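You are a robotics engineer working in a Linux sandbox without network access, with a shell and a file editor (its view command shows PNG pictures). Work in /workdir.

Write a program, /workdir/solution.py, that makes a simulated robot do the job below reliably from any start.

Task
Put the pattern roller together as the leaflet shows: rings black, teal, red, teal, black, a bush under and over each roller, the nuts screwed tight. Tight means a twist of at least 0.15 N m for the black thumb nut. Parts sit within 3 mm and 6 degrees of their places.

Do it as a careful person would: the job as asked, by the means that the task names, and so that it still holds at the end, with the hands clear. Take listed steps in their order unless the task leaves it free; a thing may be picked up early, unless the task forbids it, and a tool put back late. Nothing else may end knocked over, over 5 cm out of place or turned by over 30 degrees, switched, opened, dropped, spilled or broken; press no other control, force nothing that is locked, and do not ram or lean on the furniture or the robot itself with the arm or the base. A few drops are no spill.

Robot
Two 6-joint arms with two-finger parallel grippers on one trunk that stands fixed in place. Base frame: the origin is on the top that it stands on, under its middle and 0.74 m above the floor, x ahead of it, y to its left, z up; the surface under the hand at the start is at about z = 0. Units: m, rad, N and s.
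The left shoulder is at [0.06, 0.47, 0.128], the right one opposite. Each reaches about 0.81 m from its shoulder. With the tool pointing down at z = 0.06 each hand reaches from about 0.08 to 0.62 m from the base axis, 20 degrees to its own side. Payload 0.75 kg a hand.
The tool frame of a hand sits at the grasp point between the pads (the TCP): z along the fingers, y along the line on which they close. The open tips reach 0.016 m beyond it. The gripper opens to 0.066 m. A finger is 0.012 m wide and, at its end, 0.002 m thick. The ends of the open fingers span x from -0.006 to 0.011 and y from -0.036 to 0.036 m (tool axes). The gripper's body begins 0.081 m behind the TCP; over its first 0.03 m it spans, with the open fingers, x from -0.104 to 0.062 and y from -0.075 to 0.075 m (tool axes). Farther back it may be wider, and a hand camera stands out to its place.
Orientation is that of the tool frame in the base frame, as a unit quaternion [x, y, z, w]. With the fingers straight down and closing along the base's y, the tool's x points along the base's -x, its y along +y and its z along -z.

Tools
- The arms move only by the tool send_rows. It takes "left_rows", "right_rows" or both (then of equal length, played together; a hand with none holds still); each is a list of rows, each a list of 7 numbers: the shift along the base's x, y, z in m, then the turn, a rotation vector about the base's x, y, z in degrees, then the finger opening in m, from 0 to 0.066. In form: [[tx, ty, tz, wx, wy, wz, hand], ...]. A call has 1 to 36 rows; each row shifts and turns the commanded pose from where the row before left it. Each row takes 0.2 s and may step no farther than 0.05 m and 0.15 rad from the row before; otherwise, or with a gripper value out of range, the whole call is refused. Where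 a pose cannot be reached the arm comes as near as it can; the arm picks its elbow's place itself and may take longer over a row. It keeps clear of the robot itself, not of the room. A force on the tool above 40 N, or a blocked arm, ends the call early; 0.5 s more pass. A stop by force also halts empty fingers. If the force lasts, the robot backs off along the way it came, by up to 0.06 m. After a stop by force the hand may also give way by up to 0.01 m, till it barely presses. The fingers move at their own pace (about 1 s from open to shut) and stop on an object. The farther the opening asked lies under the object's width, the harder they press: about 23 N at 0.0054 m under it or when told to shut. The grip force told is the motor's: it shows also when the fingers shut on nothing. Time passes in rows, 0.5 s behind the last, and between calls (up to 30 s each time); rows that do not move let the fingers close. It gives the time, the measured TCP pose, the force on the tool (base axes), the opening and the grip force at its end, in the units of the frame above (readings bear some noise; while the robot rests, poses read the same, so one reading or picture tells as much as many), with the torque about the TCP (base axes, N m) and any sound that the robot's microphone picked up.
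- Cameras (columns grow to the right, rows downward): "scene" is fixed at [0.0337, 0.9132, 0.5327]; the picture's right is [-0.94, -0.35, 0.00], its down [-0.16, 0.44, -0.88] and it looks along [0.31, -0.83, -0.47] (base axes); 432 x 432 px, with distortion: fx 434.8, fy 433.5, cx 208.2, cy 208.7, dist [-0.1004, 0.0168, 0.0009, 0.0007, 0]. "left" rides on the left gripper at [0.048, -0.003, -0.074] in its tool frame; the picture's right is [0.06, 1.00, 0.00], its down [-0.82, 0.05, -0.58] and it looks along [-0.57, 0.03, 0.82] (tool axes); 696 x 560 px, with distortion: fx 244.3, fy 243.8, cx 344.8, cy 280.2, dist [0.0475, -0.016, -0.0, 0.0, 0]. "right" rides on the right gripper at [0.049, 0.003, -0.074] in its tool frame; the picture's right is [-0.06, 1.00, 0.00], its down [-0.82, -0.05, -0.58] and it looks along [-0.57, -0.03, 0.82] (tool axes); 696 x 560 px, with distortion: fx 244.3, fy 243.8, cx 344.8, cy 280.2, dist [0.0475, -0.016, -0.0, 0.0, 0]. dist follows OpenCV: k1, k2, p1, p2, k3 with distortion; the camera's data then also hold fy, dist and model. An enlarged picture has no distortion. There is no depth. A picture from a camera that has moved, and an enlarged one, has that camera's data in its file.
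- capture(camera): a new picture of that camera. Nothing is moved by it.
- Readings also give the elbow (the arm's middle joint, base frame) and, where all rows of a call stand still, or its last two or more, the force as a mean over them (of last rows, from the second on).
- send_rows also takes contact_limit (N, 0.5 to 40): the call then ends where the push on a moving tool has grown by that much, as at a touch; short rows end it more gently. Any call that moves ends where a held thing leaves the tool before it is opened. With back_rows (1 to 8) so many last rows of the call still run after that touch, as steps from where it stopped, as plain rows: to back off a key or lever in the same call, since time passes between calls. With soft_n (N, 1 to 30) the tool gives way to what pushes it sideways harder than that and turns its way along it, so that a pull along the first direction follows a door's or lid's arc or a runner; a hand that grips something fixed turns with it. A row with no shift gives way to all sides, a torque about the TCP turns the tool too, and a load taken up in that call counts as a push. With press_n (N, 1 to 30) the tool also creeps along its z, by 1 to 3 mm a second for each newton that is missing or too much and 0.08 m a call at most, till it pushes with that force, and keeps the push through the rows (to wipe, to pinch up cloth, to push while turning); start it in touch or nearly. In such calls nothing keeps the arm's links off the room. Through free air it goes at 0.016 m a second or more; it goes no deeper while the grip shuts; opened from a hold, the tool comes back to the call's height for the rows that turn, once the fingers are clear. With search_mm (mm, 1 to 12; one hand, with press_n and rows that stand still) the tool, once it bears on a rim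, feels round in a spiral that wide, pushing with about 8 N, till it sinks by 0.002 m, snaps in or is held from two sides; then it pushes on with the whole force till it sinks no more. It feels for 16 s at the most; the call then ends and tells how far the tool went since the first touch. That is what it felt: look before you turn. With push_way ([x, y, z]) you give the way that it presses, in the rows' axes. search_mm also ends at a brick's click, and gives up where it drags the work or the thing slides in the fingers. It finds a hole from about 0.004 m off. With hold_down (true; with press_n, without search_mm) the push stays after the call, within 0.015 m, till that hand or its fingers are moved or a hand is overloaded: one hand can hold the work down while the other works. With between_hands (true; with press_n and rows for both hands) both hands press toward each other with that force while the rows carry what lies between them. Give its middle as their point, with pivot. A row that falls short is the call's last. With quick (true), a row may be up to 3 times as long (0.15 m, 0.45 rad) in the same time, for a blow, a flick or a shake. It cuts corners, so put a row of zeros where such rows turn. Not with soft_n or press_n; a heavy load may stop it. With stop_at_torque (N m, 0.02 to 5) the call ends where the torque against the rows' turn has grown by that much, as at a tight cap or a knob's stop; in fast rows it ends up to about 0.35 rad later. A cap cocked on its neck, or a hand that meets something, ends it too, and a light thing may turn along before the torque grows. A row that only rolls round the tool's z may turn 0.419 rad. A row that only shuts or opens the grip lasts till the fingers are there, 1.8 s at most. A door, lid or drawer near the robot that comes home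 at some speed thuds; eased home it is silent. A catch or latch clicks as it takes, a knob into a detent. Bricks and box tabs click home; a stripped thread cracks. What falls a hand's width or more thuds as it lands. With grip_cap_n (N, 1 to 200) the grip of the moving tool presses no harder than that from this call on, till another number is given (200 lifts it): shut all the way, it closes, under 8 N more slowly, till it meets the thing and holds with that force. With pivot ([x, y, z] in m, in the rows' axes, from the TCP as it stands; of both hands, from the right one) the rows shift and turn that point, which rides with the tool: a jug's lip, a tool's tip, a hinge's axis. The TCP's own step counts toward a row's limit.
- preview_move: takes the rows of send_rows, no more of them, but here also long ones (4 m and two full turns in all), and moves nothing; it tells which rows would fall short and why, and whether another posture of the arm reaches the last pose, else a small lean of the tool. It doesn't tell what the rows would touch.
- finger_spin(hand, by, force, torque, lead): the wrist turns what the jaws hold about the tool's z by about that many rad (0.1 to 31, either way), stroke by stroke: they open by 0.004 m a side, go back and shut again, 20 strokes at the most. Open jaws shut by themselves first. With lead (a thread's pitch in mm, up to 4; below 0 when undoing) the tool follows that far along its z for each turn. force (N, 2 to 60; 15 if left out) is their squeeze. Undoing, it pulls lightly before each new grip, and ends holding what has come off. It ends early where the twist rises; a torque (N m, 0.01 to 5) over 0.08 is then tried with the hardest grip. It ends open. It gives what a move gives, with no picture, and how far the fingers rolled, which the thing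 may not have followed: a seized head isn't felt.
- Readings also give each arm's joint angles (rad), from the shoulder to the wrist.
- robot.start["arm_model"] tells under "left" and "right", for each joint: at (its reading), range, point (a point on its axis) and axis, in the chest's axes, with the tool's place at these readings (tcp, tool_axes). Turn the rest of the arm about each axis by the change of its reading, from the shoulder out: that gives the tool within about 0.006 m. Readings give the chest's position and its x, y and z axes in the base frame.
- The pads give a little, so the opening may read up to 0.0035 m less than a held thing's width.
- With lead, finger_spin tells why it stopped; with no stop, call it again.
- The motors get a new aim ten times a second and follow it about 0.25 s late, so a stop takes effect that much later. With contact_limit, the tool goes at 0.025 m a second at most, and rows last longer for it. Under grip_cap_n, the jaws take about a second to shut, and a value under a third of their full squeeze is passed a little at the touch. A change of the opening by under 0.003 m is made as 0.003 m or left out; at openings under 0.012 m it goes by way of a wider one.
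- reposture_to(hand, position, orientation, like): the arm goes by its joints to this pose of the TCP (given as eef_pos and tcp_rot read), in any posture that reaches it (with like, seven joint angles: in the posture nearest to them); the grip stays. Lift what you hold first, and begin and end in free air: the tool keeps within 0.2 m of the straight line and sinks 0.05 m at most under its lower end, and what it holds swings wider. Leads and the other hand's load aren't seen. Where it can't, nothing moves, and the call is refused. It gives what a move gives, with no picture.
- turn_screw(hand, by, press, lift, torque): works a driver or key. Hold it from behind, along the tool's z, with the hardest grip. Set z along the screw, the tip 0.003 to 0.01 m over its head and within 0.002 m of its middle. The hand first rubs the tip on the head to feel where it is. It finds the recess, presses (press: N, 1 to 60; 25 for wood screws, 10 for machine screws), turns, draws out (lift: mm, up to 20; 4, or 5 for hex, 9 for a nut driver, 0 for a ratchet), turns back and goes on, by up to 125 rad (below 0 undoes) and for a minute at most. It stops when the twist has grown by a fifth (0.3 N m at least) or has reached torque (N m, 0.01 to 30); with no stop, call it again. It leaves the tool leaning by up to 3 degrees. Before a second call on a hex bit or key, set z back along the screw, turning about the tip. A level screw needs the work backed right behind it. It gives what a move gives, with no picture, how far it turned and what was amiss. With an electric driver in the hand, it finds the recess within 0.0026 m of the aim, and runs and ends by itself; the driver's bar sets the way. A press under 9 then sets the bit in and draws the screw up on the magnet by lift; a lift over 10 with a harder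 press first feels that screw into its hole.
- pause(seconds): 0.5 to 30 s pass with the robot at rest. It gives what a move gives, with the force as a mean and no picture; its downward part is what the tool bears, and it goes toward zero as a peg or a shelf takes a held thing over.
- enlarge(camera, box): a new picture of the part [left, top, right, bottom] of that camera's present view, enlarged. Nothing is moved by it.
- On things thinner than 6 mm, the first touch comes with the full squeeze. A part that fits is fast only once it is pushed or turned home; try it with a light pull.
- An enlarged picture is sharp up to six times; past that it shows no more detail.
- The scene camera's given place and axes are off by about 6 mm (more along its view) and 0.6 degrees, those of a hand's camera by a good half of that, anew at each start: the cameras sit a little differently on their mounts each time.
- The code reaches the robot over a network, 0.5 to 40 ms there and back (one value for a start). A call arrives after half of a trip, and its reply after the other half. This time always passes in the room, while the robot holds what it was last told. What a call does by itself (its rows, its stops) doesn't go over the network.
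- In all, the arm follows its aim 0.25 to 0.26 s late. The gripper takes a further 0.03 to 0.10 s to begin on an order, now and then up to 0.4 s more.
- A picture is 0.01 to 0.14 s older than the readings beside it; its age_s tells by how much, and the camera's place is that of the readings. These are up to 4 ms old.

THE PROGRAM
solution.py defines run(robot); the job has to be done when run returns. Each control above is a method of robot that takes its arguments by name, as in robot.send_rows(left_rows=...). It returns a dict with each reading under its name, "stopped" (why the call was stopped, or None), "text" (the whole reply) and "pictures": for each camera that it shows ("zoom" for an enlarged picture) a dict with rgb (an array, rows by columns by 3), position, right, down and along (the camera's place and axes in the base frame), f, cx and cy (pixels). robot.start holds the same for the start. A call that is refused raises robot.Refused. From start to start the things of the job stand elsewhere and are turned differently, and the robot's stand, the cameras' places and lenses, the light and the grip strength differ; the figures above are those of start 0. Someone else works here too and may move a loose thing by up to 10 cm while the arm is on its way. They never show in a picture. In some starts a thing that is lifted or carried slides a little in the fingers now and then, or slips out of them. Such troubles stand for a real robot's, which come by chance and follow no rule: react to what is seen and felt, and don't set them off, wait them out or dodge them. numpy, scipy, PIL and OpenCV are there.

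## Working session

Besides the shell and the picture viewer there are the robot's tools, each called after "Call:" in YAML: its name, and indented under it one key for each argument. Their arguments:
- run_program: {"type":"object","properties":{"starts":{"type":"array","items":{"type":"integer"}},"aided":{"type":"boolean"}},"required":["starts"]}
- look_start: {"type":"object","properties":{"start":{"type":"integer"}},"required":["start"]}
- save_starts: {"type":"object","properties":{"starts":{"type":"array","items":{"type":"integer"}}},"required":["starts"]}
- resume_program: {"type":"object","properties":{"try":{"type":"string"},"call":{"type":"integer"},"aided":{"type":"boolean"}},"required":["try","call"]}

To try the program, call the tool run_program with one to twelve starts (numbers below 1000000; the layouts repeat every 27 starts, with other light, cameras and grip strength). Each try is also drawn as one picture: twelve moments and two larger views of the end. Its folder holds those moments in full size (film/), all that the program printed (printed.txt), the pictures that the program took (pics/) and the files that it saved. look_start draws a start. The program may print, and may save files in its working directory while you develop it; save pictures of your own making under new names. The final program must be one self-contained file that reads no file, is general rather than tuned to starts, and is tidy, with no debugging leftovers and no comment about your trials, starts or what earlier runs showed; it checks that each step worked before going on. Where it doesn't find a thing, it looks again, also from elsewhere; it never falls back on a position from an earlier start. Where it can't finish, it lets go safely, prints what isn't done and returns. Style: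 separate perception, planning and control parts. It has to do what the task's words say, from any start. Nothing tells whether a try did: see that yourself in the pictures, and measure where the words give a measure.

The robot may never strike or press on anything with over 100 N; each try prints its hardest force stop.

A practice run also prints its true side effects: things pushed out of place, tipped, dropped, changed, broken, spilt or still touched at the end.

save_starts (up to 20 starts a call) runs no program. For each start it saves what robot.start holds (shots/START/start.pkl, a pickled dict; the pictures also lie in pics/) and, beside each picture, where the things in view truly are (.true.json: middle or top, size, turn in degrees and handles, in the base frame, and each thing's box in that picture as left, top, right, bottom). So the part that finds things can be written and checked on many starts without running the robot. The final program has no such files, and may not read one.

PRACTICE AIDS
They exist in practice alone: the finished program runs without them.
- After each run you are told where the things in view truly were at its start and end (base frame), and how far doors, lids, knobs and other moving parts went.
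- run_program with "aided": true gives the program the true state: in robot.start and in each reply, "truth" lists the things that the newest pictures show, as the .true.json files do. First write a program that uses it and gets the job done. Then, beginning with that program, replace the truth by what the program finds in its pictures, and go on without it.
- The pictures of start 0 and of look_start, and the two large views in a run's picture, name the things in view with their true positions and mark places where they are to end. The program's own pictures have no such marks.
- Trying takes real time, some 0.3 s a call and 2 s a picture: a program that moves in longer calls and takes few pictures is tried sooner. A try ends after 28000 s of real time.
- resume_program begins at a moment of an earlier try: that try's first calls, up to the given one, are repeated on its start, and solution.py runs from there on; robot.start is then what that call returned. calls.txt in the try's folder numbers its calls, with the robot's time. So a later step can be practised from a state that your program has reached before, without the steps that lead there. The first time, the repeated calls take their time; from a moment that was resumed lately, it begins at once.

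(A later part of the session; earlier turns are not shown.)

Call:
run_program:
  starts: [136,139,143,140,141,145,149,152,153,157,158,160]

```text
start 136: the program ran to its end; ended at 1364 s after 922 calls; force stops 0; side effects: none; picture: runs/031_start136/film.png
truly, at the start (base frame, m): white bush middle [0.479, 0.224, 0.019], turned -75.0 degrees; white bush middle [0.522, 0.312, 0.012], turned 112.0 degrees; white bush middle [0.483, 0.438, 0.019], turned -59.0 degrees; white bush middle [0.33, 0.424, 0.019], turned -29.0 degrees; foam feed roller middle [0.342, -0.091, 0.062], turned 70.0 degrees; black stripe ring middle [0.205, 0.436, 0.021], turned 54.0 degrees; teal dot ring middle [0.177, 0.145, 0.02], turned 35.0 degrees; red leaf ring middle [0.281, 0.172, 0.032], turned 142.0 degrees; teal dot ring middle [0.357, 0.27, 0.023], turned -95.0 degrees; black stripe ring middle [0.371, 0.193, 0.021], turned -178.0 degrees; roller handle middle [0.198, -0.188, 0.043], turned -47.0 degrees; blue side plate middle [0.455, 0.04, 0.029], turned -90.0 degrees; black thumb nut middle [0.53, -0.359, 0.01], turned 15.0 degrees; black thumb nut middle [0.404, -0.303, 0.024], turned -82.0 degrees; black thumb nut middle [0.354, -0.377, 0.024], turned -154.0 degrees; roller cage middle [0.33, 0.04, 0.094], turned -90.0 degrees
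truly, at the end (base frame, m): foam feed roller middle [0.329, 0.041, 0.098], turned 48.0 degrees; black stripe ring middle [0.33, 0.093, 0.139], turned 152.0 degrees; teal dot ring middle [0.33, 0.093, 0.071], turned 132.0 degrees; red leaf ring middle [0.33, 0.094, 0.098], turned 121.0 degrees; teal dot ring middle [0.33, 0.093, 0.124], turned -135.0 degrees; black stripe ring middle [0.33, 0.093, 0.056], turned 141.0 degrees; roller handle middle [0.329, -0.074, 0.098], turned -90.0 degrees; blue side plate middle [0.33, 0.041, 0.159], turned -91.0 degrees; black thumb nut middle [0.33, 0.041, 0.171], turned 55.0 degrees; black thumb nut middle [0.33, 0.094, 0.171], turned -61.0 degrees; black thumb nut middle [0.33, -0.012, 0.172], turned -148.0 degrees; cork block middle [0.35, -0.49, 0.014], turned 0.0 degrees; putty tub middle [0.345, -0.575, 0.019], turned -90.0 degrees; chalk box middle [0.35, -0.658, 0.011], turned 0.0 degrees; green t-shirt middle [0.106, -0.715, 0.042], its own corners (two of the hem, then the upper outer ends) [[-0.017, -0.717, 0.004], [0.121, -0.695, 0.001], [0.014, -0.841, 0.002], [0.033, -0.653, 0.001]], the middle of its top edge [0.235, -0.744, 0.004], 13% lying open; red scrap tray middle [0.155, 0.735, 0.018], turned -90.0 degrees

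start 139: the program ran to its end; ended at 940 s after 572 calls; force stops 0; side effects: none; picture: runs/031_start139/film.png
truly, at the start (base frame, m): white bush middle [0.341, 0.181, 0.019], turned 84.0 degrees; white bush middle [0.358, 0.405, 0.019], turned 2.0 degrees; white bush middle [0.451, 0.327, 0.019], turned -147.0 degrees; white bush middle [0.418, 0.266, 0.019], turned 9.0 degrees; foam feed roller middle [0.367, -0.137, 0.062], turned -26.0 degrees; black stripe ring middle [0.212, 0.411, 0.021], turned 76.0 degrees; teal dot ring middle [0.195, 0.161, 0.023], turned 13.0 degrees; red leaf ring middle [0.317, 0.296, 0.032], turned -161.0 degrees; teal dot ring middle [0.197, 0.291, 0.023], turned 104.0 degrees; black stripe ring middle [0.444, 0.196, 0.021], turned -23.0 degrees; roller handle middle [0.265, -0.277, 0.07], turned -90.0 degrees; blue side plate middle [0.455, 0.04, 0.029], turned -90.0 degrees; black thumb nut middle [0.557, -0.378, 0.01], turned -10.0 degrees; black thumb nut middle [0.394, -0.426, 0.01], turned -91.0 degrees; black thumb nut middle [0.329, -0.208, 0.024], turned -35.0 degrees; roller cage middle [0.33, 0.04, 0.094], turned -90.0 degrees
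truly, at the end (base frame, m): white bush middle [0.329, 0.093, 0.064], turned 101.0 degrees; white bush middle [0.329, 0.093, 0.073], turned 45.0 degrees; white bush middle [0.33, 0.093, 0.055], turned -121.0 degrees; white bush middle [0.33, 0.092, 0.046], turned -45.0 degrees; foam feed roller middle [0.367, -0.137, 0.062], turned -26.0 degrees; black stripe ring middle [0.212, 0.411, 0.021], turned 76.0 degrees; teal dot ring middle [0.195, 0.161, 0.023], turned 13.0 degrees; red leaf ring middle [0.317, 0.296, 0.032], turned -161.0 degrees; teal dot ring middle [0.197, 0.291, 0.023], turned 104.0 degrees; black stripe ring middle [0.444, 0.196, 0.021], turned -23.0 degrees; roller handle middle [0.265, -0.277, 0.07], turned -90.0 degrees; blue side plate middle [0.455, 0.04, 0.029], turned -90.0 degrees; black thumb nut middle [0.557, -0.378, 0.01], turned -10.0 degrees; black thumb nut middle [0.394, -0.426, 0.01], turned -91.0 degrees; black thumb nut middle [0.329, -0.208, 0.024], turned -35.0 degrees; cork block middle [0.35, -0.49, 0.014], turned 0.0 degrees

start 143: the program ran to its end; ended at 1277 s after 849 calls; force stops 0; side effects: none; picture: runs/031_start143/film.png
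truly, at the start (base frame, m): white bush middle [0.423, -0.014, 0.019], turned -175.0 degrees; white bush middle [0.47, 0.396, 0.019], turned 147.0 degrees; white bush middle [0.415, 0.272, 0.019], turned -5.0 degrees; white bush middle [0.373, 0.41, 0.019], turned -42.0 degrees; foam feed roller middle [0.488, -0.209, 0.062], turned 117.0 degrees; black stripe ring middle [0.215, 0.366, 0.021], turned 135.0 degrees; teal dot ring middle [0.2, 0.218, 0.023], turned -173.0 degrees; red leaf ring middle [0.247, 0.046, 0.032], turned 62.0 degrees; teal dot ring middle [0.312, 0.249, 0.023], turned 89.0 degrees; black stripe ring middle [0.406, 0.158, 0.021], turned 53.0 degrees; roller handle middle [0.181, -0.093, 0.036], turned 86.0 degrees; blue side plate middle [0.469, 0.026, 0.029], turned -90.0 degrees; black thumb nut middle [0.521, -0.327, 0.024], turned 170.0 degrees; black thumb nut middle [0.366, -0.334, 0.024], turned 126.0 degrees; black thumb nut middle [0.3, -0.403, 0.024], turned 174.0 degrees; roller cage middle [0.344, 0.026, 0.094], turned -90.0 degrees
truly, at the end (base frame, m): foam feed roller middle [0.344, 0.026, 0.098], turned -176.0 degrees; black stripe ring middle [0.344, 0.079, 0.139], turned 122.0 degrees; teal dot ring middle [0.344, 0.079, 0.071], turned 144.0 degrees; red leaf ring middle [0.344, 0.079, 0.098], turned 88.0 degrees; teal dot ring middle [0.344, 0.079, 0.124], turned 67.0 degrees; black stripe ring middle [0.344, 0.079, 0.056], turned 130.0 degrees; roller handle middle [0.343, -0.088, 0.098], turned -90.0 degrees; blue side plate middle [0.344, 0.026, 0.159], turned -90.0 degrees; black thumb nut middle [0.344, 0.079, 0.172], turned 170.0 degrees; black thumb nut middle [0.344, -0.027, 0.172], turned 137.0 degrees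; black thumb nut middle [0.344, 0.026, 0.172], turned -9.0 degrees; cork block middle [0.35, -0.49, 0.014], turned 0.0 degrees; putty tub middle [0.345, -0.575, 0.019], turned -90.0 degrees; chalk box middle [0.35, -0.658, 0.011], turned 0.0 degrees; green t-shirt middle [0.106, -0.715, 0.042], its own corners (two of the hem, then the upper outer ends) [[-0.017, -0.717, 0.004], [0.121, -0.695, 0.001], [0.014, -0.841, 0.002], [0.033, -0.653, 0.001]], the middle of its top edge [0.235, -0.744, 0.004], 13% lying open; spindle middle [0.32, 0.793, 0.078], turned -90.0 degrees

start 140: the program ran to its end; ended at 1702 s after 1054 calls; force stops 0; side effects: none; picture: runs/031_start140/film.png
truly, at the start (base frame, m): white bush middle [0.428, 0.197, 0.019], turned 28.0 degrees; white bush middle [0.421, 0.314, 0.019], turned -34.0 degrees; white bush middle [0.33, 0.37, 0.019], turned 174.0 degrees; white bush middle [0.415, 0.436, 0.019], turned -55.0 degrees; foam feed roller middle [0.355, -0.179, 0.062], turned 92.0 degrees; black stripe ring middle [0.335, 0.444, 0.019], turned -122.0 degrees; teal dot ring middle [0.207, 0.057, 0.023], turned 142.0 degrees; red leaf ring middle [0.191, 0.356, 0.032], turned -103.0 degrees; teal dot ring middle [0.209, 0.176, 0.023], turned 116.0 degrees; black stripe ring middle [0.338, 0.19, 0.021], turned -62.0 degrees; roller handle middle [0.265, -0.277, 0.07], turned -90.0 degrees; blue side plate middle [0.455, 0.04, 0.029], turned -90.0 degrees; black thumb nut middle [0.498, -0.379, 0.024], turned 9.0 degrees; black thumb nut middle [0.202, -0.154, 0.024], turned 157.0 degrees; black thumb nut middle [0.224, -0.264, 0.024], turned -170.0 degrees; roller cage middle [0.33, 0.04, 0.094], turned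 -90.0 degrees
truly, at the end (base frame, m): white bush middle [0.33, 0.094, 0.15], turned 162.0 degrees; foam feed roller middle [0.33, 0.041, 0.098], turned 97.0 degrees; black stripe ring middle [0.33, 0.094, 0.057], turned 85.0 degrees; teal dot ring middle [0.33, 0.094, 0.124], turned 152.0 degrees; red leaf ring middle [0.33, 0.094, 0.098], turned -117.0 degrees; teal dot ring middle [0.33, 0.094, 0.071], turned 159.0 degrees; black stripe ring middle [0.33, 0.094, 0.139], turned -91.0 degrees; roller handle middle [0.329, -0.073, 0.098], turned -90.0 degrees; blue side plate middle [0.33, 0.041, 0.159], turned -90.0 degrees; black thumb nut middle [0.349, 0.008, 0.174], turned -44.0 degrees; black thumb nut middle [0.33, -0.012, 0.172], turned 161.0 degrees; black thumb nut middle [0.33, 0.094, 0.171], turned 141.0 degrees; cork block middle [0.35, -0.49, 0.014], turned 0.0 degrees; putty tub middle [0.345, -0.575, 0.019], turned -90.0 degrees; chalk box middle [0.35, -0.658, 0.011], turned 0.0 degrees; green t-shirt middle [0.106, -0.715, 0.042], its own corners (two of the hem, then the upper outer ends) [[-0.017, -0.717, 0.004], [0.121, -0.695, 0.001], [0.014, -0.841, 0.002], [0.033, -0.653, 0.001]], the middle of its top edge [0.235, -0.744, 0.004], 13% lying open

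start 141: the program ran to its end; ended at 1216 s after 811 calls; force stops 0; side effects: none; picture: runs/031_start141/film.png
truly, at the start (base frame, m): white bush middle [0.388, 0.054, 0.019], turned -74.0 degrees; white bush middle [0.334, 0.419, 0.019], turned -131.0 degrees; white bush middle [0.39, 0.421, 0.019], turned 165.0 degrees; white bush middle [0.502, 0.374, 0.019], turned -133.0 degrees; foam feed roller middle [0.487, -0.161, 0.062], turned 106.0 degrees; black stripe ring middle [0.265, 0.435, 0.021], turned 170.0 degrees; teal dot ring middle [0.255, 0.301, 0.023], turned -131.0 degrees; red leaf ring middle [0.365, 0.34, 0.032], turned -90.0 degrees; teal dot ring middle [0.171, 0.116, 0.018], turned -66.0 degrees; black stripe ring middle [0.479, 0.236, 0.021], turned -106.0 degrees; roller handle middle [0.265, -0.277, 0.07], turned -90.0 degrees; blue side plate middle [0.455, 0.04, 0.029], turned -90.0 degrees; black thumb nut middle [0.571, -0.376, 0.012], turned -139.0 degrees; black thumb nut middle [0.42, -0.313, 0.024], turned 69.0 degrees; black thumb nut middle [0.169, -0.206, 0.01], turned -29.0 degrees; cork block middle [0.35, -0.49, 0.014], turned 0.0 degrees
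truly, at the end (base frame, m): foam feed roller middle [0.329, 0.041, 0.098], turned 170.0 degrees; black stripe ring middle [0.33, 0.093, 0.139], turned -140.0 degrees; teal dot ring middle [0.33, 0.093, 0.124], turned -129.0 degrees; red leaf ring middle [0.33, 0.093, 0.098], turned -136.0 degrees; teal dot ring middle [0.331, 0.093, 0.071], turned 36.0 degrees; black stripe ring middle [0.33, 0.093, 0.056], turned -164.0 degrees; roller handle middle [0.329, -0.074, 0.098], turned -90.0 degrees; blue side plate middle [0.33, 0.04, 0.159], turned -89.0 degrees; black thumb nut middle [0.33, 0.04, 0.172], turned -177.0 degrees; black thumb nut middle [0.33, 0.093, 0.173], turned -51.0 degrees; black thumb nut middle [0.33, -0.013, 0.172], turned 150.0 degrees; cork block middle [0.35, -0.49, 0.014], turned 0.0 degrees; putty tub middle [0.345, -0.575, 0.019], turned -90.0 degrees; chalk box middle [0.35, -0.658, 0.011], turned 0.0 degrees; green t-shirt middle [0.106, -0.715, 0.042], its own corners (two of the hem, then the upper outer ends) [[-0.017, -0.717, 0.004], [0.121, -0.695, 0.001], [0.014, -0.841, 0.002], [0.033, -0.653, 0.001]], the middle of its top edge [0.235, -0.745, 0.004], 13% lying open; red scrap tray middle [0.155, 0.735, 0.018], turned -90.0 degrees

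start 145: the program ran to its end; ended at 1176 s after 793 calls; force stops 0; side effects: none; picture: runs/031_start145/film.png
truly, at the start (base frame, m): white bush middle [0.348, -0.076, 0.019], turned -27.0 degrees; white bush middle [0.505, 0.314, 0.019], turned -169.0 degrees; white bush middle [0.418, 0.28, 0.019], turned 17.0 degrees; white bush middle [0.259, 0.369, 0.019], turned 36.0 degrees; foam feed roller middle [0.347, -0.153, 0.062], turned -33.0 degrees; black stripe ring middle [0.272, 0.438, 0.021], turned 139.0 degrees; teal dot ring middle [0.255, 0.183, 0.023], turned 94.0 degrees; red leaf ring middle [0.294, 0.293, 0.032], turned 20.0 degrees; teal dot ring middle [0.175, 0.314, 0.019], turned 12.0 degrees; black stripe ring middle [0.396, 0.201, 0.021], turned -132.0 degrees; roller handle middle [0.211, 0.019, 0.043], turned 25.0 degrees; blue side plate middle [0.455, 0.04, 0.029], turned -90.0 degrees; black thumb nut middle [0.484, -0.249, 0.024], turned 41.0 degrees; black thumb nut middle [0.427, -0.393, 0.024], turned 78.0 degrees; black thumb nut middle [0.336, -0.228, 0.024], turned -33.0 degrees; roller cage middle [0.33, 0.04, 0.094], turned -90.0 degrees
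truly, at the end (base frame, m): foam feed roller middle [0.331, 0.04, 0.098], turned -49.0 degrees; black stripe ring middle [0.331, 0.093, 0.139], turned -169.0 degrees; teal dot ring middle [0.331, 0.093, 0.071], turned 113.0 degrees; red leaf ring middle [0.331, 0.093, 0.098], turned -11.0 degrees; teal dot ring middle [0.331, 0.093, 0.124], turned 147.0 degrees; black stripe ring middle [0.33, 0.093, 0.057], turned -158.0 degrees; roller handle middle [0.331, -0.074, 0.098], turned -90.0 degrees; blue side plate middle [0.33, 0.039, 0.159], turned -90.0 degrees; black thumb nut middle [0.33, 0.093, 0.172], turned -19.0 degrees; black thumb nut middle [0.33, 0.04, 0.172], turned -25.0 degrees; black thumb nut middle [0.33, -0.013, 0.172], turned 6.0 degrees; cork block middle [0.35, -0.49, 0.014], turned 0.0 degrees; putty tub middle [0.345, -0.575, 0.019], turned -90.0 degrees; chalk box middle [0.35, -0.658, 0.011], turned 0.0 degrees; green t-shirt middle [0.106, -0.715, 0.042], its own corners (two of the hem, then the upper outer ends) [[-0.017, -0.717, 0.004], [0.121, -0.695, 0.001], [0.014, -0.841, 0.002], [0.033, -0.653, 0.001]], the middle of its top edge [0.235, -0.744, 0.004], 13% lying open; red scrap tray middle [0.155, 0.735, 0.018], turned -90.0 degrees

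start 149: the program ran to its end; ended at 1264 s after 888 calls; force stops 0; side effects: none; picture: runs/031_start149/film.png
truly, at the start (base frame, m): white bush middle [0.475, -0.064, 0.019], turned -112.0 degrees; white bush middle [0.445, 0.402, 0.019], turned -45.0 degrees; white bush middle [0.212, 0.438, 0.019], turned 120.0 degrees; white bush middle [0.419, 0.264, 0.019], turned -4.0 degrees; foam feed roller middle [0.413, -0.081, 0.062], turned 129.0 degrees; black stripe ring middle [0.229, 0.378, 0.021], turned -180.0 degrees; teal dot ring middle [0.271, 0.244, 0.023], turned 106.0 degrees; red leaf ring middle [0.205, 0.066, 0.032], turned 10.0 degrees; teal dot ring middle [0.178, 0.245, 0.02], turned 138.0 degrees; black stripe ring middle [0.382, 0.203, 0.021], turned -91.0 degrees; roller handle middle [0.265, -0.277, 0.07], turned -90.0 degrees; blue side plate middle [0.455, 0.04, 0.029], turned -90.0 degrees; black thumb nut middle [0.512, -0.324, 0.024], turned -53.0 degrees; black thumb nut middle [0.377, -0.284, 0.024], turned -136.0 degrees; black thumb nut middle [0.172, -0.26, 0.015], turned 107.0 degrees; roller cage middle [0.33, 0.04, 0.094], turned -90.0 degrees
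truly, at the end (base frame, m): foam feed roller middle [0.33, 0.04, 0.098], turned 81.0 degrees; black stripe ring middle [0.33, 0.094, 0.139], turned 139.0 degrees; teal dot ring middle [0.33, 0.094, 0.124], turned 103.0 degrees; red leaf ring middle [0.33, 0.094, 0.098], turned 28.0 degrees; teal dot ring middle [0.33, 0.093, 0.071], turned -113.0 degrees; black stripe ring middle [0.33, 0.094, 0.056], turned -78.0 degrees; roller handle middle [0.329, -0.073, 0.098], turned -90.0 degrees; blue side plate middle [0.33, 0.041, 0.159], turned -90.0 degrees; black thumb nut middle [0.33, 0.041, 0.171], turned 49.0 degrees; black thumb nut middle [0.33, -0.012, 0.172], turned -133.0 degrees; black thumb nut middle [0.33, 0.094, 0.171], turned 20.0 degrees; cork block middle [0.35, -0.49, 0.014], turned 0.0 degrees; putty tub middle [0.345, -0.575, 0.019], turned -90.0 degrees; chalk box middle [0.35, -0.658, 0.011], turned 0.0 degrees; green t-shirt middle [0.106, -0.715, 0.042], its own corners (two of the hem, then the upper outer ends) [[-0.017, -0.717, 0.004], [0.121, -0.695, 0.001], [0.014, -0.841, 0.002], [0.033, -0.653, 0.001]], the middle of its top edge [0.235, -0.744, 0.004], 13% lying open; red scrap tray middle [0.155, 0.735, 0.018], turned -90.0 degrees

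start 152: the program ran to its end; ended at 1215 s after 794 calls; force stops 0; side effects: none; picture: runs/031_start152/film.png
truly, at the start (base frame, m): white bush middle [0.421, 0.162, 0.019], turned 52.0 degrees; white bush middle [0.368, 0.371, 0.019], turned -58.0 degrees; white bush middle [0.442, 0.453, 0.005], turned -5.0 degrees; white bush middle [0.476, 0.381, 0.019], turned 46.0 degrees; foam feed roller middle [0.381, -0.082, 0.062], turned -83.0 degrees; black stripe ring middle [0.188, 0.376, 0.021], turned 168.0 degrees; teal dot ring middle [0.246, 0.119, 0.023], turned -104.0 degrees; red leaf ring middle [0.19, 0.28, 0.032], turned -114.0 degrees; teal dot ring middle [0.283, 0.238, 0.023], turned -80.0 degrees; black stripe ring middle [0.365, 0.24, 0.021], turned -90.0 degrees; roller handle middle [0.227, -0.109, 0.043], turned 34.0 degrees; blue side plate middle [0.455, 0.04, 0.029], turned -90.0 degrees; black thumb nut middle [0.507, -0.391, 0.024], turned -88.0 degrees; black thumb nut middle [0.414, -0.298, 0.024], turned 7.0 degrees; black thumb nut middle [0.131, -0.011, 0.012], turned -100.0 degrees; roller cage middle [0.33, 0.04, 0.094], turned -90.0 degrees
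truly, at the end (base frame, m): white bush middle [0.33, 0.04, 0.151], turned -63.0 degrees; foam feed roller middle [0.33, 0.04, 0.098], turned -55.0 degrees; black stripe ring middle [0.331, 0.093, 0.056], turned 33.0 degrees; teal dot ring middle [0.331, 0.093, 0.071], turned -137.0 degrees; red leaf ring middle [0.331, 0.093, 0.098], turned -132.0 degrees; teal dot ring middle [0.331, 0.093, 0.124], turned -96.0 degrees; black stripe ring middle [0.331, 0.093, 0.139], turned -32.0 degrees; roller handle middle [0.329, -0.074, 0.098], turned -90.0 degrees; blue side plate middle [0.33, 0.04, 0.159], turned -90.0 degrees; black thumb nut middle [0.379, 0.026, 0.024], turned -150.0 degrees; black thumb nut middle [0.33, -0.013, 0.172], turned 25.0 degrees; black thumb nut middle [0.33, 0.093, 0.171], turned -49.0 degrees; cork block middle [0.35, -0.49, 0.014], turned 0.0 degrees; putty tub middle [0.345, -0.575, 0.019], turned -90.0 degrees; chalk box middle [0.35, -0.658, 0.011], turned 0.0 degrees; green t-shirt middle [0.106, -0.715, 0.042], its own corners (two of the hem, then the upper outer ends) [[-0.017, -0.717, 0.004], [0.121, -0.695, 0.001], [0.014, -0.841, 0.002], [0.033, -0.653, 0.001]], the middle of its top edge [0.235, -0.744, 0.004], 13% lying open

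start 153: the program ran to its end; ended at 1252 s after 862 calls; force stops 0; side effects: none; picture: runs/031_start153/film.png
truly, at the start (base frame, m): white bush middle [0.376, 0.169, 0.019], turned -34.0 degrees; white bush middle [0.196, 0.366, 0.019], turned -133.0 degrees; white bush middle [0.377, 0.453, 0.005], turned -71.0 degrees; white bush middle [0.538, 0.318, 0.005], turned 18.0 degrees; foam feed roller middle [0.328, -0.18, 0.062], turned -159.0 degrees; black stripe ring middle [0.417, 0.344, 0.021], turned 103.0 degrees; teal dot ring middle [0.277, 0.168, 0.023], turned -104.0 degrees; red leaf ring middle [0.277, 0.264, 0.032], turned 80.0 degrees; teal dot ring middle [0.181, 0.201, 0.021], turned 146.0 degrees; black stripe ring middle [0.443, 0.23, 0.021], turned 7.0 degrees; roller handle middle [0.215, 0.007, 0.043], turned 7.0 degrees; blue side plate middle [0.455, 0.04, 0.029], turned -90.0 degrees; black thumb nut middle [0.495, -0.298, 0.024], turned -22.0 degrees; black thumb nut middle [0.222, -0.099, 0.024], turned -81.0 degrees; black thumb nut middle [0.395, -0.208, 0.024], turned -53.0 degrees; roller cage middle [0.33, 0.04, 0.094], turned -90.0 degrees
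truly, at the end (base frame, m): foam feed roller middle [0.331, 0.041, 0.098], turned 165.0 degrees; black stripe ring middle [0.331, 0.094, 0.056], turned 110.0 degrees; teal dot ring middle [0.331, 0.094, 0.071], turned -81.0 degrees; red leaf ring middle [0.331, 0.094, 0.098], turned 48.0 degrees; teal dot ring middle [0.331, 0.094, 0.124], turned -101.0 degrees; black stripe ring middle [0.331, 0.094, 0.139], turned -21.0 degrees; roller handle middle [0.333, -0.073, 0.098], turned -87.0 degrees; blue side plate middle [0.329, 0.04, 0.159], turned -90.0 degrees; black thumb nut middle [0.33, 0.041, 0.172], turned 157.0 degrees; black thumb nut middle [0.33, -0.012, 0.172], turned 104.0 degrees; black thumb nut middle [0.33, 0.094, 0.172], turned -12.0 degrees; cork block middle [0.35, -0.49, 0.014], turned 0.0 degrees; putty tub middle [0.345, -0.575, 0.019], turned -90.0 degrees; chalk box middle [0.35, -0.658, 0.011], turned 0.0 degrees; green t-shirt middle [0.106, -0.715, 0.042], its own corners (two of the hem, then the upper outer ends) [[-0.017, -0.717, 0.004], [0.121, -0.695, 0.001], [0.014, -0.841, 0.002], [0.033, -0.653, 0.001]], the middle of its top edge [0.235, -0.744, 0.004], 13% lying open; red scrap tray middle [0.155, 0.735, 0.018], turned -90.0 degrees

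start 157: the program ran to its end; ended at 1179 s after 808 calls; force stops 0; side effects: none; picture: runs/031_start157/film.png
truly, at the start (base frame, m): white bush middle [0.508, 0.02, 0.019], turned -99.0 degrees; white bush middle [0.514, 0.409, 0.019], turned 149.0 degrees; white bush middle [0.431, 0.341, 0.019], turned -116.0 degrees; white bush middle [0.438, 0.259, 0.019], turned -170.0 degrees; foam feed roller middle [0.32, -0.153, 0.062], turned -20.0 degrees; black stripe ring middle [0.205, 0.407, 0.021], turned 94.0 degrees; teal dot ring middle [0.25, 0.134, 0.023], turned -24.0 degrees; red leaf ring middle [0.365, 0.34, 0.032], turned -90.0 degrees; teal dot ring middle [0.266, 0.321, 0.023], turned 0.0 degrees; black stripe ring middle [0.339, 0.168, 0.021], turned 0.0 degrees; roller handle middle [0.187, -0.225, 0.043], turned 7.0 degrees; blue side plate middle [0.455, 0.04, 0.029], turned -90.0 degrees; black thumb nut middle [0.51, -0.285, 0.024], turned 108.0 degrees; black thumb nut middle [0.22, -0.088, 0.024], turned 24.0 degrees; black thumb nut middle [0.151, -0.116, 0.01], turned 0.0 degrees; roller cage middle [0.33, 0.04, 0.094], turned -90.0 degrees
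truly, at the end (base frame, m): foam feed roller middle [0.331, 0.04, 0.098], turned -55.0 degrees; black stripe ring middle [0.331, 0.093, 0.139], turned 65.0 degrees; teal dot ring middle [0.331, 0.093, 0.071], turned -56.0 degrees; red leaf ring middle [0.331, 0.093, 0.098], turned -127.0 degrees; teal dot ring middle [0.331, 0.094, 0.124], turned -17.0 degrees; black stripe ring middle [0.331, 0.093, 0.056], turned -5.0 degrees; roller handle middle [0.329, -0.073, 0.098], turned -91.0 degrees; blue side plate middle [0.33, 0.041, 0.159], turned -90.0 degrees; black thumb nut middle [0.33, 0.041, 0.171], turned 77.0 degrees; black thumb nut middle [0.33, -0.012, 0.172], turned -140.0 degrees; black thumb nut middle [0.33, 0.094, 0.171], turned 79.0 degrees; cork block middle [0.35, -0.49, 0.014], turned 0.0 degrees; putty tub middle [0.345, -0.575, 0.019], turned -90.0 degrees; chalk box middle [0.35, -0.658, 0.011], turned 0.0 degrees; green t-shirt middle [0.106, -0.715, 0.042], its own corners (two of the hem, then the upper outer ends) [[-0.017, -0.717, 0.004], [0.121, -0.695, 0.001], [0.014, -0.841, 0.002], [0.033, -0.653, 0.001]], the middle of its top edge [0.235, -0.744, 0.004], 13% lying open; red scrap tray middle [0.155, 0.735, 0.018], turned -90.0 degrees

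start 158: the program ran to its end; ended at 1021 s after 536 calls; force stops 0; side effects: none; picture: runs/031_start158/film.png
truly, at the start (base frame, m): white bush middle [0.399, 0.051, 0.019], turned 84.0 degrees; white bush middle [0.494, 0.425, 0.019], turned -133.0 degrees; white bush middle [0.329, 0.378, 0.019], turned 88.0 degrees; white bush middle [0.396, 0.401, 0.019], turned 48.0 degrees; foam feed roller middle [0.336, -0.165, 0.062], turned 179.0 degrees; black stripe ring middle [0.396, 0.3, 0.021], turned 86.0 degrees; teal dot ring middle [0.265, 0.21, 0.023], turned -90.0 degrees; red leaf ring middle [0.187, 0.233, 0.032], turned 41.0 degrees; teal dot ring middle [0.252, 0.074, 0.023], turned -90.0 degrees; black stripe ring middle [0.381, 0.196, 0.021], turned 49.0 degrees; roller handle middle [0.265, -0.277, 0.07], turned -90.0 degrees; blue side plate middle [0.455, 0.04, 0.029], turned -90.0 degrees; black thumb nut middle [0.431, -0.378, 0.024], turned 151.0 degrees; black thumb nut middle [0.337, -0.449, 0.012], turned 80.0 degrees; black thumb nut middle [0.368, -0.241, 0.024], turned 89.0 degrees; roller cage middle [0.33, 0.04, 0.094], turned -90.0 degrees
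truly, at the end (base frame, m): white bush middle [0.494, 0.425, 0.019], turned -133.0 degrees; white bush middle [0.33, 0.041, 0.046], turned -123.0 degrees; white bush middle [0.396, 0.401, 0.019], turned 48.0 degrees; foam feed roller middle [0.336, -0.165, 0.062], turned 179.0 degrees; black stripe ring middle [0.33, 0.093, 0.056], turned 118.0 degrees; teal dot ring middle [0.331, 0.094, 0.071], turned -13.0 degrees; red leaf ring middle [0.33, 0.094, 0.098], turned 31.0 degrees; teal dot ring middle [0.223, -0.021, 0.023], turned -90.0 degrees; black stripe ring middle [0.212, -0.043, 0.038], turned -22.0 degrees; roller handle middle [0.265, -0.277, 0.07], turned -90.0 degrees; blue side plate middle [0.455, 0.04, 0.029], turned -90.0 degrees; black thumb nut middle [0.431, -0.378, 0.024], turned 151.0 degrees; black thumb nut middle [0.337, -0.449, 0.012], turned 80.0 degrees; black thumb nut middle [0.368, -0.241, 0.024], turned 89.0 degrees; cork block middle [0.35, -0.49, 0.014], turned 0.0 degrees; putty tub middle [0.345, -0.575, 0.019], turned -90.0 degrees

start 160: the program ran to its end; ended at 1252 s after 852 calls; force stops 0; side effects: none; picture: runs/031_start160/film.png
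truly, at the start (base frame, m): white bush middle [0.5, 0.032, 0.019], turned -13.0 degrees; white bush middle [0.527, 0.325, 0.005], turned 112.0 degrees; white bush middle [0.435, 0.322, 0.019], turned 54.0 degrees; white bush middle [0.22, 0.411, 0.019], turned 12.0 degrees; foam feed roller middle [0.49, -0.09, 0.062], turned 90.0 degrees; black stripe ring middle [0.42, 0.411, 0.021], turned 2.0 degrees; teal dot ring middle [0.255, 0.29, 0.023], turned 94.0 degrees; red leaf ring middle [0.365, 0.34, 0.032], turned -90.0 degrees; teal dot ring middle [0.214, 0.106, 0.023], turned -21.0 degrees; black stripe ring middle [0.357, 0.212, 0.021], turned 53.0 degrees; roller handle middle [0.203, -0.219, 0.063], turned 3.0 degrees; blue side plate middle [0.455, 0.04, 0.029], turned -90.0 degrees; black thumb nut middle [0.463, -0.24, 0.024], turned 32.0 degrees; black thumb nut middle [0.149, -0.276, 0.01], turned 41.0 degrees; black thumb nut middle [0.338, -0.244, 0.024], turned 28.0 degrees; cork block middle [0.35, -0.49, 0.014], turned 0.0 degrees
truly, at the end (base frame, m): foam feed roller middle [0.331, 0.04, 0.098], turned 39.0 degrees; black stripe ring middle [0.33, 0.093, 0.057], turned 23.0 degrees; teal dot ring middle [0.33, 0.092, 0.124], turned 91.0 degrees; red leaf ring middle [0.33, 0.092, 0.098], turned -128.0 degrees; teal dot ring middle [0.33, 0.093, 0.071], turned 19.0 degrees; black stripe ring middle [0.33, 0.092, 0.139], turned 82.0 degrees; roller handle middle [0.329, -0.074, 0.098], turned -90.0 degrees; blue side plate middle [0.33, 0.04, 0.159], turned -90.0 degrees; black thumb nut middle [0.33, 0.093, 0.171], turned 104.0 degrees; black thumb nut middle [0.33, 0.04, 0.171], turned -111.0 degrees; black thumb nut middle [0.33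, -0.013, 0.172], turned 61.0 degrees; cork block middle [0.35, -0.49, 0.014], turned 0.0 degrees; putty tub middle [0.345, -0.575, 0.019], turned -90.0 degrees; chalk box middle [0.35, -0.658, 0.011], turned 0.0 degrees; green t-shirt middle [0.106, -0.715, 0.042], its own corners (two of the hem, then the upper outer ends) [[-0.017, -0.717, 0.004], [0.121, -0.695, 0.001], [0.014, -0.841, 0.002], [0.033, -0.653, 0.001]], the middle of its top edge [0.235, -0.745, 0.004], 13% lying open; red scrap tray middle [0.155, 0.735, 0.018], turned -90.0 degrees
```

```bash
cd /workdir; head -52 runs/031_start139/out.txt | cut -c1-170
```

```text
   foam roller (37,-178,63 t0 m0.83)
   red ring (-13,257,30 t1 m0.66)
   teal ring (-134,252,22 t2 m0.72) (-135,122,22 t0 m0.71)
   side plate (125,0,28 t3 m0.78)
   handle (-65,-257,73 t2 m0.82)
   black ring (114,157,21 t2 m0.75) (-117,371,22 t2 m0.71)
   white bush (120,286,25 t86 m0.51) (88,226,19 t8 m0.48) (12,141,25 t81 m0.48) (26,365,26 t88 m0.46)
   thumb nut (-1,-249,25 t3 m0.92) (64,-466,10 t3 m0.82) (227,-419,11 t134 m0.68)
  97 p19 == white bush end rod
  97 p19 step 0 call 45 cpu 42
white bush, end rod: the white bush isn't where it was
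 133 p22 examine white bush [(0.66, 0), (0.66, 0), (0.28, 77), (0.26, 76), (0.26, 76)] [ 88.4 226.6  19.6]
 133 p22 plan left 0.33 [-0.6  0.  -0.8] 0.035 0.022
 138 p23 before 0.67 182 [0.2 1.1 0.2] [-0.1 -0.1  0. ]
 141 p23 at part [-0.  -0.2 -0.3]
 142 p23 grip 21.00 25.70
 144 p24 held 0.62 170 [ 1.2  0.2 -0.4] [-0.2 -0.2  0.2]
 148 p26 held 0.90 111 [-0.5  0.   0.8] [ 0.2  0.2 -0.1]
 148 p26 cage 0.57 56 [1.2 0.5 1. ] [-0.2 -0.1  0.1]
 151 p26 settled 0.42 [ 0.2  0.1 -0.1]
 153 p26 down [-0.2  0.1  0.4] [2.1, -2.0, 4.7]
 154 p26 down [0.3 1.  0.7] [0.8, -1.5, 4.4]
 155 p26 seat [ 0.4  0.9 -0.1] [1.2, -1.8, 4.5] 76.73
 157 p26 seat [0.6 0.7 0.2] [0.6, -1.1, 3.9] 51.66
 158 p26 seat [0.1 1.1 0.5] [1.0, -1.6, 4.9] 26.82
 159 p26 seat [ 0.   1.8 -1.3] [0.2, 1.2, 3.0] 2.32
 160 p26 seat [-0.1  1.5 -0.8] [0.1, -1.0, 4.0] 0.000
 165 p26 left [-0.5  0.1 -1.2]
 165 p27 seated 0.000 12 [0. 0. 0.] [0. 0. 0.]
 173 p29 seated 0.28 145 [-0.2  0.6  0.9] [-0.1  0.4 -0. ]
 176 p31 seated 0.30 140 [-0.1  0.8  1.2] [ 0.5  0.5 -0. ]
white bush, end rod: the white bush isn't on its seat
 181 p33 examine white bush [(0.72, 0), (0.51, 86), (0.39, 86), (0.37, 85), (0.33, 87)] [121.6 287.1  20. ]
 181 p33 plan left 0.34 [-0.6  0.  -0.8] 0.035 0.022
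 188 p34 before 0.51 133 [-0.3 -0.8 -0.2] [ 0.6 -0.9 -0.3]
 191 p34 at part [ 0.8  0.1 -0.1]
 192 p34 grip 20.70 25.50
 194 p35 held 0.75 154 [ 0.4  0.3 -0.1] [-0.6 -0.7  0.5]
 197 p37 held 0.78 133 [ 1.3 -0.   0.5] [ 0.3  1.  -0.3]
 197 p37 cage 0.33 52 [-0.1  0.3 -0. ] [-0.2  0.   0.1]
 202 p37 settled 0.49 [ 0.3  0.2 -0.1]
 203 p37 down [ 0.4 -0.8  0.5] [1.0, -2.3, 3.9]
 205 p37 down [ 0.4 -0.3  0.5] [1.8, -2.6, 4.3]
 206 p37 seat [ 1.1  0.3 -1.2] [3.7, -3.5, 3.7] 76.53
 208 p37 seat [ 1.3  0.6 -0.1] [1.7, -2.7, 3.7] 50.36
 209 p37 seat [1.5 0.1 0.5] [0.7, -1.7, 3.3] 25.26
 210 p37 seat [ 1.5 -0.5  9. ] [-2.3, 2.7, 11.9] 0.71
 211 p37 seat [ 1.6 -0.8  9.7] [-0.1, 1.7, 12.7] 0.000
 212 p38 held 0.49 114 [-0.1  0.1  0.3] [ 0.2  0.2 -0.1]
 214 p38 seat [ 2.  -0.7  9.4] [4.9, -1.9, 13.6] 0.000
 215 p39 held 0.47 139 [-0.  -0.  -0.1] [ 0.5  0.4 -0.4]
 216 p39 seat [ 1.6 -0.6  9.1] [5.8, -2.5, 15.1] 0.000
```

```bash
cd /workdir; grep -v "^ *[0-9]* p[0-9]* \(examine\|plan\|at part\|settled\|left\|cage\|step\|seat \)" runs/031_start158/out.txt | cut -c1-190 | sed -n '9,140p'
```

```text
 129 p24 restage left (0, 0.0) True [-120.   -80.    20.5] 0.070 [-0.2  0.  -1. ]
 135 p25 before 0.73 555 [ 0.1 -0.1  0.1] [0.1 0.4 3. ]
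 139 p25 grip 51.80 22.80
 140 p26 held 0.74 454 [-0.4  0.1  1. ] [ 0.2 -0.2  0.4]
 146 p28 held 0.82 458 [ 0.  -0.  -0.1] [0.2 0.  1.4]
 152 p28 == white bush end rod
 170 p31 before 0.68 259 [-0.4 -0.5  0.1] [ 0.5  0.3 -0.1]
 174 p31 grip 21.00 22.70
 176 p32 held 0.82 195 [-0.4  0.1  0.4] [ 0.3 -0.1 -0.1]
 179 p34 held 0.75 244 [ 0.2  0.  -0.4] [-0.2  0.4  0.1]
 184 p34 down [-0.2  0.  -0. ] [2.4, -3.5, 4.4]
 185 p34 down [-0.3  0.1  0.3] [1.6, -2.5, 5.1]
 195 p35 seated 0.76 202 [-0.5  1.   1.9] [0.2 0.4 0. ]
 195 p35 == white bush middle rod
 211 p38 before 0.71 257 [-0.8 -0.9  0.1] [-0.4  0.9 -0.1]
 214 p38 grip 20.80 23.00
 216 p39 held 0.78 198 [0.1 0.1 0.5] [-0.1  0.4  0.1]
 223 p41 held 0.78 249 [ 0.3 -0.  -0.6] [ 0.2  0.2 -0.2]
 228 p41 down [-0.2  0.3 -0.4] [1.4, -3.3, 3.5]
 229 p41 down [0.5 0.1 4.5] [-0.6, 0.5, 7.4]
 234 p41 down [ 0.3 -0.3  2.9] [3.0, -11.2, 2.4]
 245 p42 seated 0.84 115 [0.3 0.4 1.9] [ 0.  -0.4 -0.1]
 245 p42 == black ring end rod
black ring, end rod: the black ring isn't where it was
 261 p46 before 0.81 535 [ 0.2  0.3 -0.7] [-0.2 -0.2 -1. ]
 265 p46 grip 51.70 22.70
 267 p47 held 0.87 447 [-0.8  0.1  1.4] [0.4 0.2 0.8]
 270 p49 held 0.80 457 [-0.1 -0.   0. ] [ 0.1 -0.1  0.2]
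 275 p49 down [ 0.9  0.2 -0.5] [1.9, -2.5, 4.0]
 277 p49 down [ 1.   0.6 14.4] [3.6, -0.3, 18.2]
 282 p49 down [ 1.1  0.6 14.4] [4.3, -0.4, 19.1]
 287 p49 down [-0.7  0.   0.7] [2.0, -1.5, 4.3]
 296 p50 seated 0.67 477 [0.4 0.2 3.1] [ 0.2 -0.5 -1.1]
 296 p50 == teal ring end rod
teal ring, end rod: the teal ring isn't where it was
 312 p54 before 0.84 356 [-1.2  0.4  0.3] [ 0.   0.2 -0. ]
 316 p54 grip 51.80 22.40
 318 p55 held 0.83 297 [-0.9  0.2  0.5] [0.9 0.2 1.5]
 325 p57 held 0.75 303 [ 0.   0.  -0.1] [-0.3 -0.2 -0.3]
 328 p57 down [ 0.1  0.3 -1.1] [2.4, -2.5, 2.9]
 330 p57 down [ 0.1  0.4 -0.1] [0.6, -1.8, 4.6]
 339 p58 seated 0.76 300 [ 0.6 -0.   0.4] [ 0.1 -0.4  0. ]
 339 p58 == red ring end rod
 349 p61 before 0.74 355 [ 0.3 -0.5 -0.1] [ 0.1  0.2 -0. ]
 355 p61 grip 52.20 22.40
 356 p62 held 0.82 292 [0.2 0.1 0.8] [ 0.1 -0.2  2.6]
 362 p64 held 0.79 285 [-0.   0.1  0.1] [-0.4 -0.1  2.7]
 369 p64 down [ 0.1  0.3 -0.2] [10.1, -14.7, 3.4]
 371 p64 down [-0.1  0.5 -0.1] [8.4, -12.2, 3.1]
 380 p65 seated 0.78 299 [ 0.2  0.8 -0.2] [-0.1  0.  -0. ]
 380 p65 == teal ring end rod
teal ring, end rod: the teal ring isn't where it was
teal ring, end rod: no teal ring was found
teal ring, end rod: no teal ring was found
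teal ring, end rod: no teal ring was found
teal ring, end rod: no teal ring was found
teal ring, end rod: no teal ring was found
teal ring, end rod: no teal ring was found
teal ring, end rod: no teal ring was found
teal ring, end rod: no teal ring was found
teal ring, end rod: no teal ring was found
teal ring, end rod: no teal ring was found
teal ring, end rod: no teal ring was found
Traceback (most recent call last):
  File "/workdir/dev/lab.py", line 68, in run
    try: f(job)
         ~^^^^^
  File "solution.py", line 5, in main
    try: job.clear_round_cage(); job.do(STEPS)
                                 ~~~~~~^^^^^^^
  File "/workdir/src/60_job.py", line 517, in do
    self.do_step(*step)
    ~~~~~~~~~~~~^^^^^^^
  File "/workdir/dev/lab.py", line 54, in _do_step
    return _ds(s,*step)
  File "/workdir/src/60_job.py", line 500, in do_step
    raise Trouble(f"the {shape.name} isn't on the {STUD_NAMES[stud]}")
lab.Trouble: the teal ring isn't on the end rod
1021 p203 end cpu 82
```

```bash
cd /workdir; ls; wc -l src/*; grep -n "== thumb nut" runs/031_start140/out.txt; sed -n '/== thumb nut middle/,$p' runs/031_start140/out.txt | cut -c1-220 | head -120
```

```text
dev
final.py
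pics
runs
shots
solution.py
src
start0
   182 src/00_head.py
   155 src/10_arm.py
   256 src/20_fit.py
   241 src/25_shapes.py
    85 src/30_sight.py
   275 src/35_parts.py
   219 src/40_plan.py
   176 src/45_grasp.py
   206 src/50_control.py
   540 src/60_job.py
  2335 total
231: 590 p107 == thumb nut square post
258: 730 p116 == thumb nut end rod
295: 922 p135 == thumb nut middle rod
 922 p135 == thumb nut middle rod
 922 p135 step 14 call 641 cpu 69
 930 p137 examine thumb nut [(0.58, 1), (0.57, 1), (0.48, 89), (0.48, 84), (0.46, 133)] [ 167.8 -418.5   27.5]
 935 p139 examine thumb nut [(0.67, 0), (0.67, 0), (0.67, 0), (0.53, 77), (0.51, 81)] [ 168.3 -417.7   26.9]
 935 p139 restage right (0, 0.0) True [-120.  -40.   24.] 0.060 [-0.2  0.  -1. ]
 939 p140 before 0.71 108 [ 0.4 -0.4  0.2] [-0.   0.2  1.9]
 942 p140 at part [ 0.6 -0.6  0.1]
 943 p140 grip 22.00 33.50
 945 p141 held 0.67 68 [-0.6 -0.1  1.3] [ 0.4 -0.8 -0.1]
 950 p143 held 0.86 69 [-0.2 -0.   1.9] [0.2 1.4 0.1]
 956 p143 left [ 1.7 -0.9 -3.6]
 969 p145 examine thumb nut [(0.74, 0), (0.73, 0), (0.62, 71), (0.61, 72), (0.53, 131)] [-118.8  -37.9   28.1]
 974 p147 examine thumb nut [(0.79, 0), (0.79, 0), (0.79, 0), (0.57, 62), (0.47, 84)] [-119.4  -40.1   26.5]
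 974 p147 plan left 0.030 [ 0.  0. -1.] 0.037 0.022
 978 p148 before 0.62 110 [1.1 0.3 0.9] [0.  0.  0.8]
 983 p148 at part [ 0.1 -0.7 -0.1]
 984 p148 grip 23.20 33.50
 985 p149 held 0.71 69 [-0.6 -0.   1.4] [0.1 0.4 0.2]
 989 p151 held 0.43 102 [-0.3  0.1  0.9] [-1.   0.9 -0.2]
 989 p151 cage 0.43 29 [ 0.6 -1.1 -0.4] [-0.1 -0.  -0. ]
 990 p151 settled 0.39 [-0.1 -0.  -0.1]
 992 p151 on stud [ 0.2 -1.4  9.1] -2.70
 997 p151 started [-4.3 -3.3 11.8] 0.061
1005 p151 at nut 0.99 -1.32 [-0.2 -0.6 -1.3]
1009 p151 turned 0 0.067 [0] 2.80 22.80 [ 0.7  1.6 12.3]
1020 p151 at nut 1.14 3.33 [-0.7 -0.2 -0.5]
1025 p151 turned 1 0.066 [4 3] 2.80 18.00 [-1.5  1.9 13.3]
1033 p151 at nut 0.047 0.79 [-0.8  0.5  0.8]
1034 p151 turned 2 0.085 [4 3] -2.80 0.000 [-0.9  0.5  9.4]
thumb nut, middle rod: the thumb nut isn't on its stud
thumb nut, middle rod: no thumb nut was found
thumb nut, middle rod: no thumb nut was found
thumb nut, middle rod: no thumb nut was found
thumb nut, middle rod: no thumb nut was found
thumb nut, middle rod: no thumb nut was found
thumb nut, middle rod: no thumb nut was found
thumb nut, middle rod: no thumb nut was found
thumb nut, middle rod: no thumb nut was found
thumb nut, middle rod: no thumb nut was found
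thumb nut, middle rod: no thumb nut was found
thumb nut, middle rod: no thumb nut was found
Traceback (most recent call last):
  File "/workdir/dev/lab.py", line 68, in run
    try: f(job)
         ~^^^^^
  File "solution.py", line 5, in main
    try: job.clear_round_cage(); job.do(STEPS)
                                 ~~~~~~^^^^^^^
  File "/workdir/src/60_job.py", line 517, in do
    self.do_step(*step)
    ~~~~~~~~~~~~^^^^^^^
  File "/workdir/dev/lab.py", line 54, in _do_step
    return _ds(s,*step)
  File "/workdir/src/60_job.py", line 500, in do_step
    raise Trouble(f"the {shape.name} isn't on the {STUD_NAMES[stud]}")
lab.Trouble: the thumb nut isn't on the middle rod
1702 p294 end cpu 107
```

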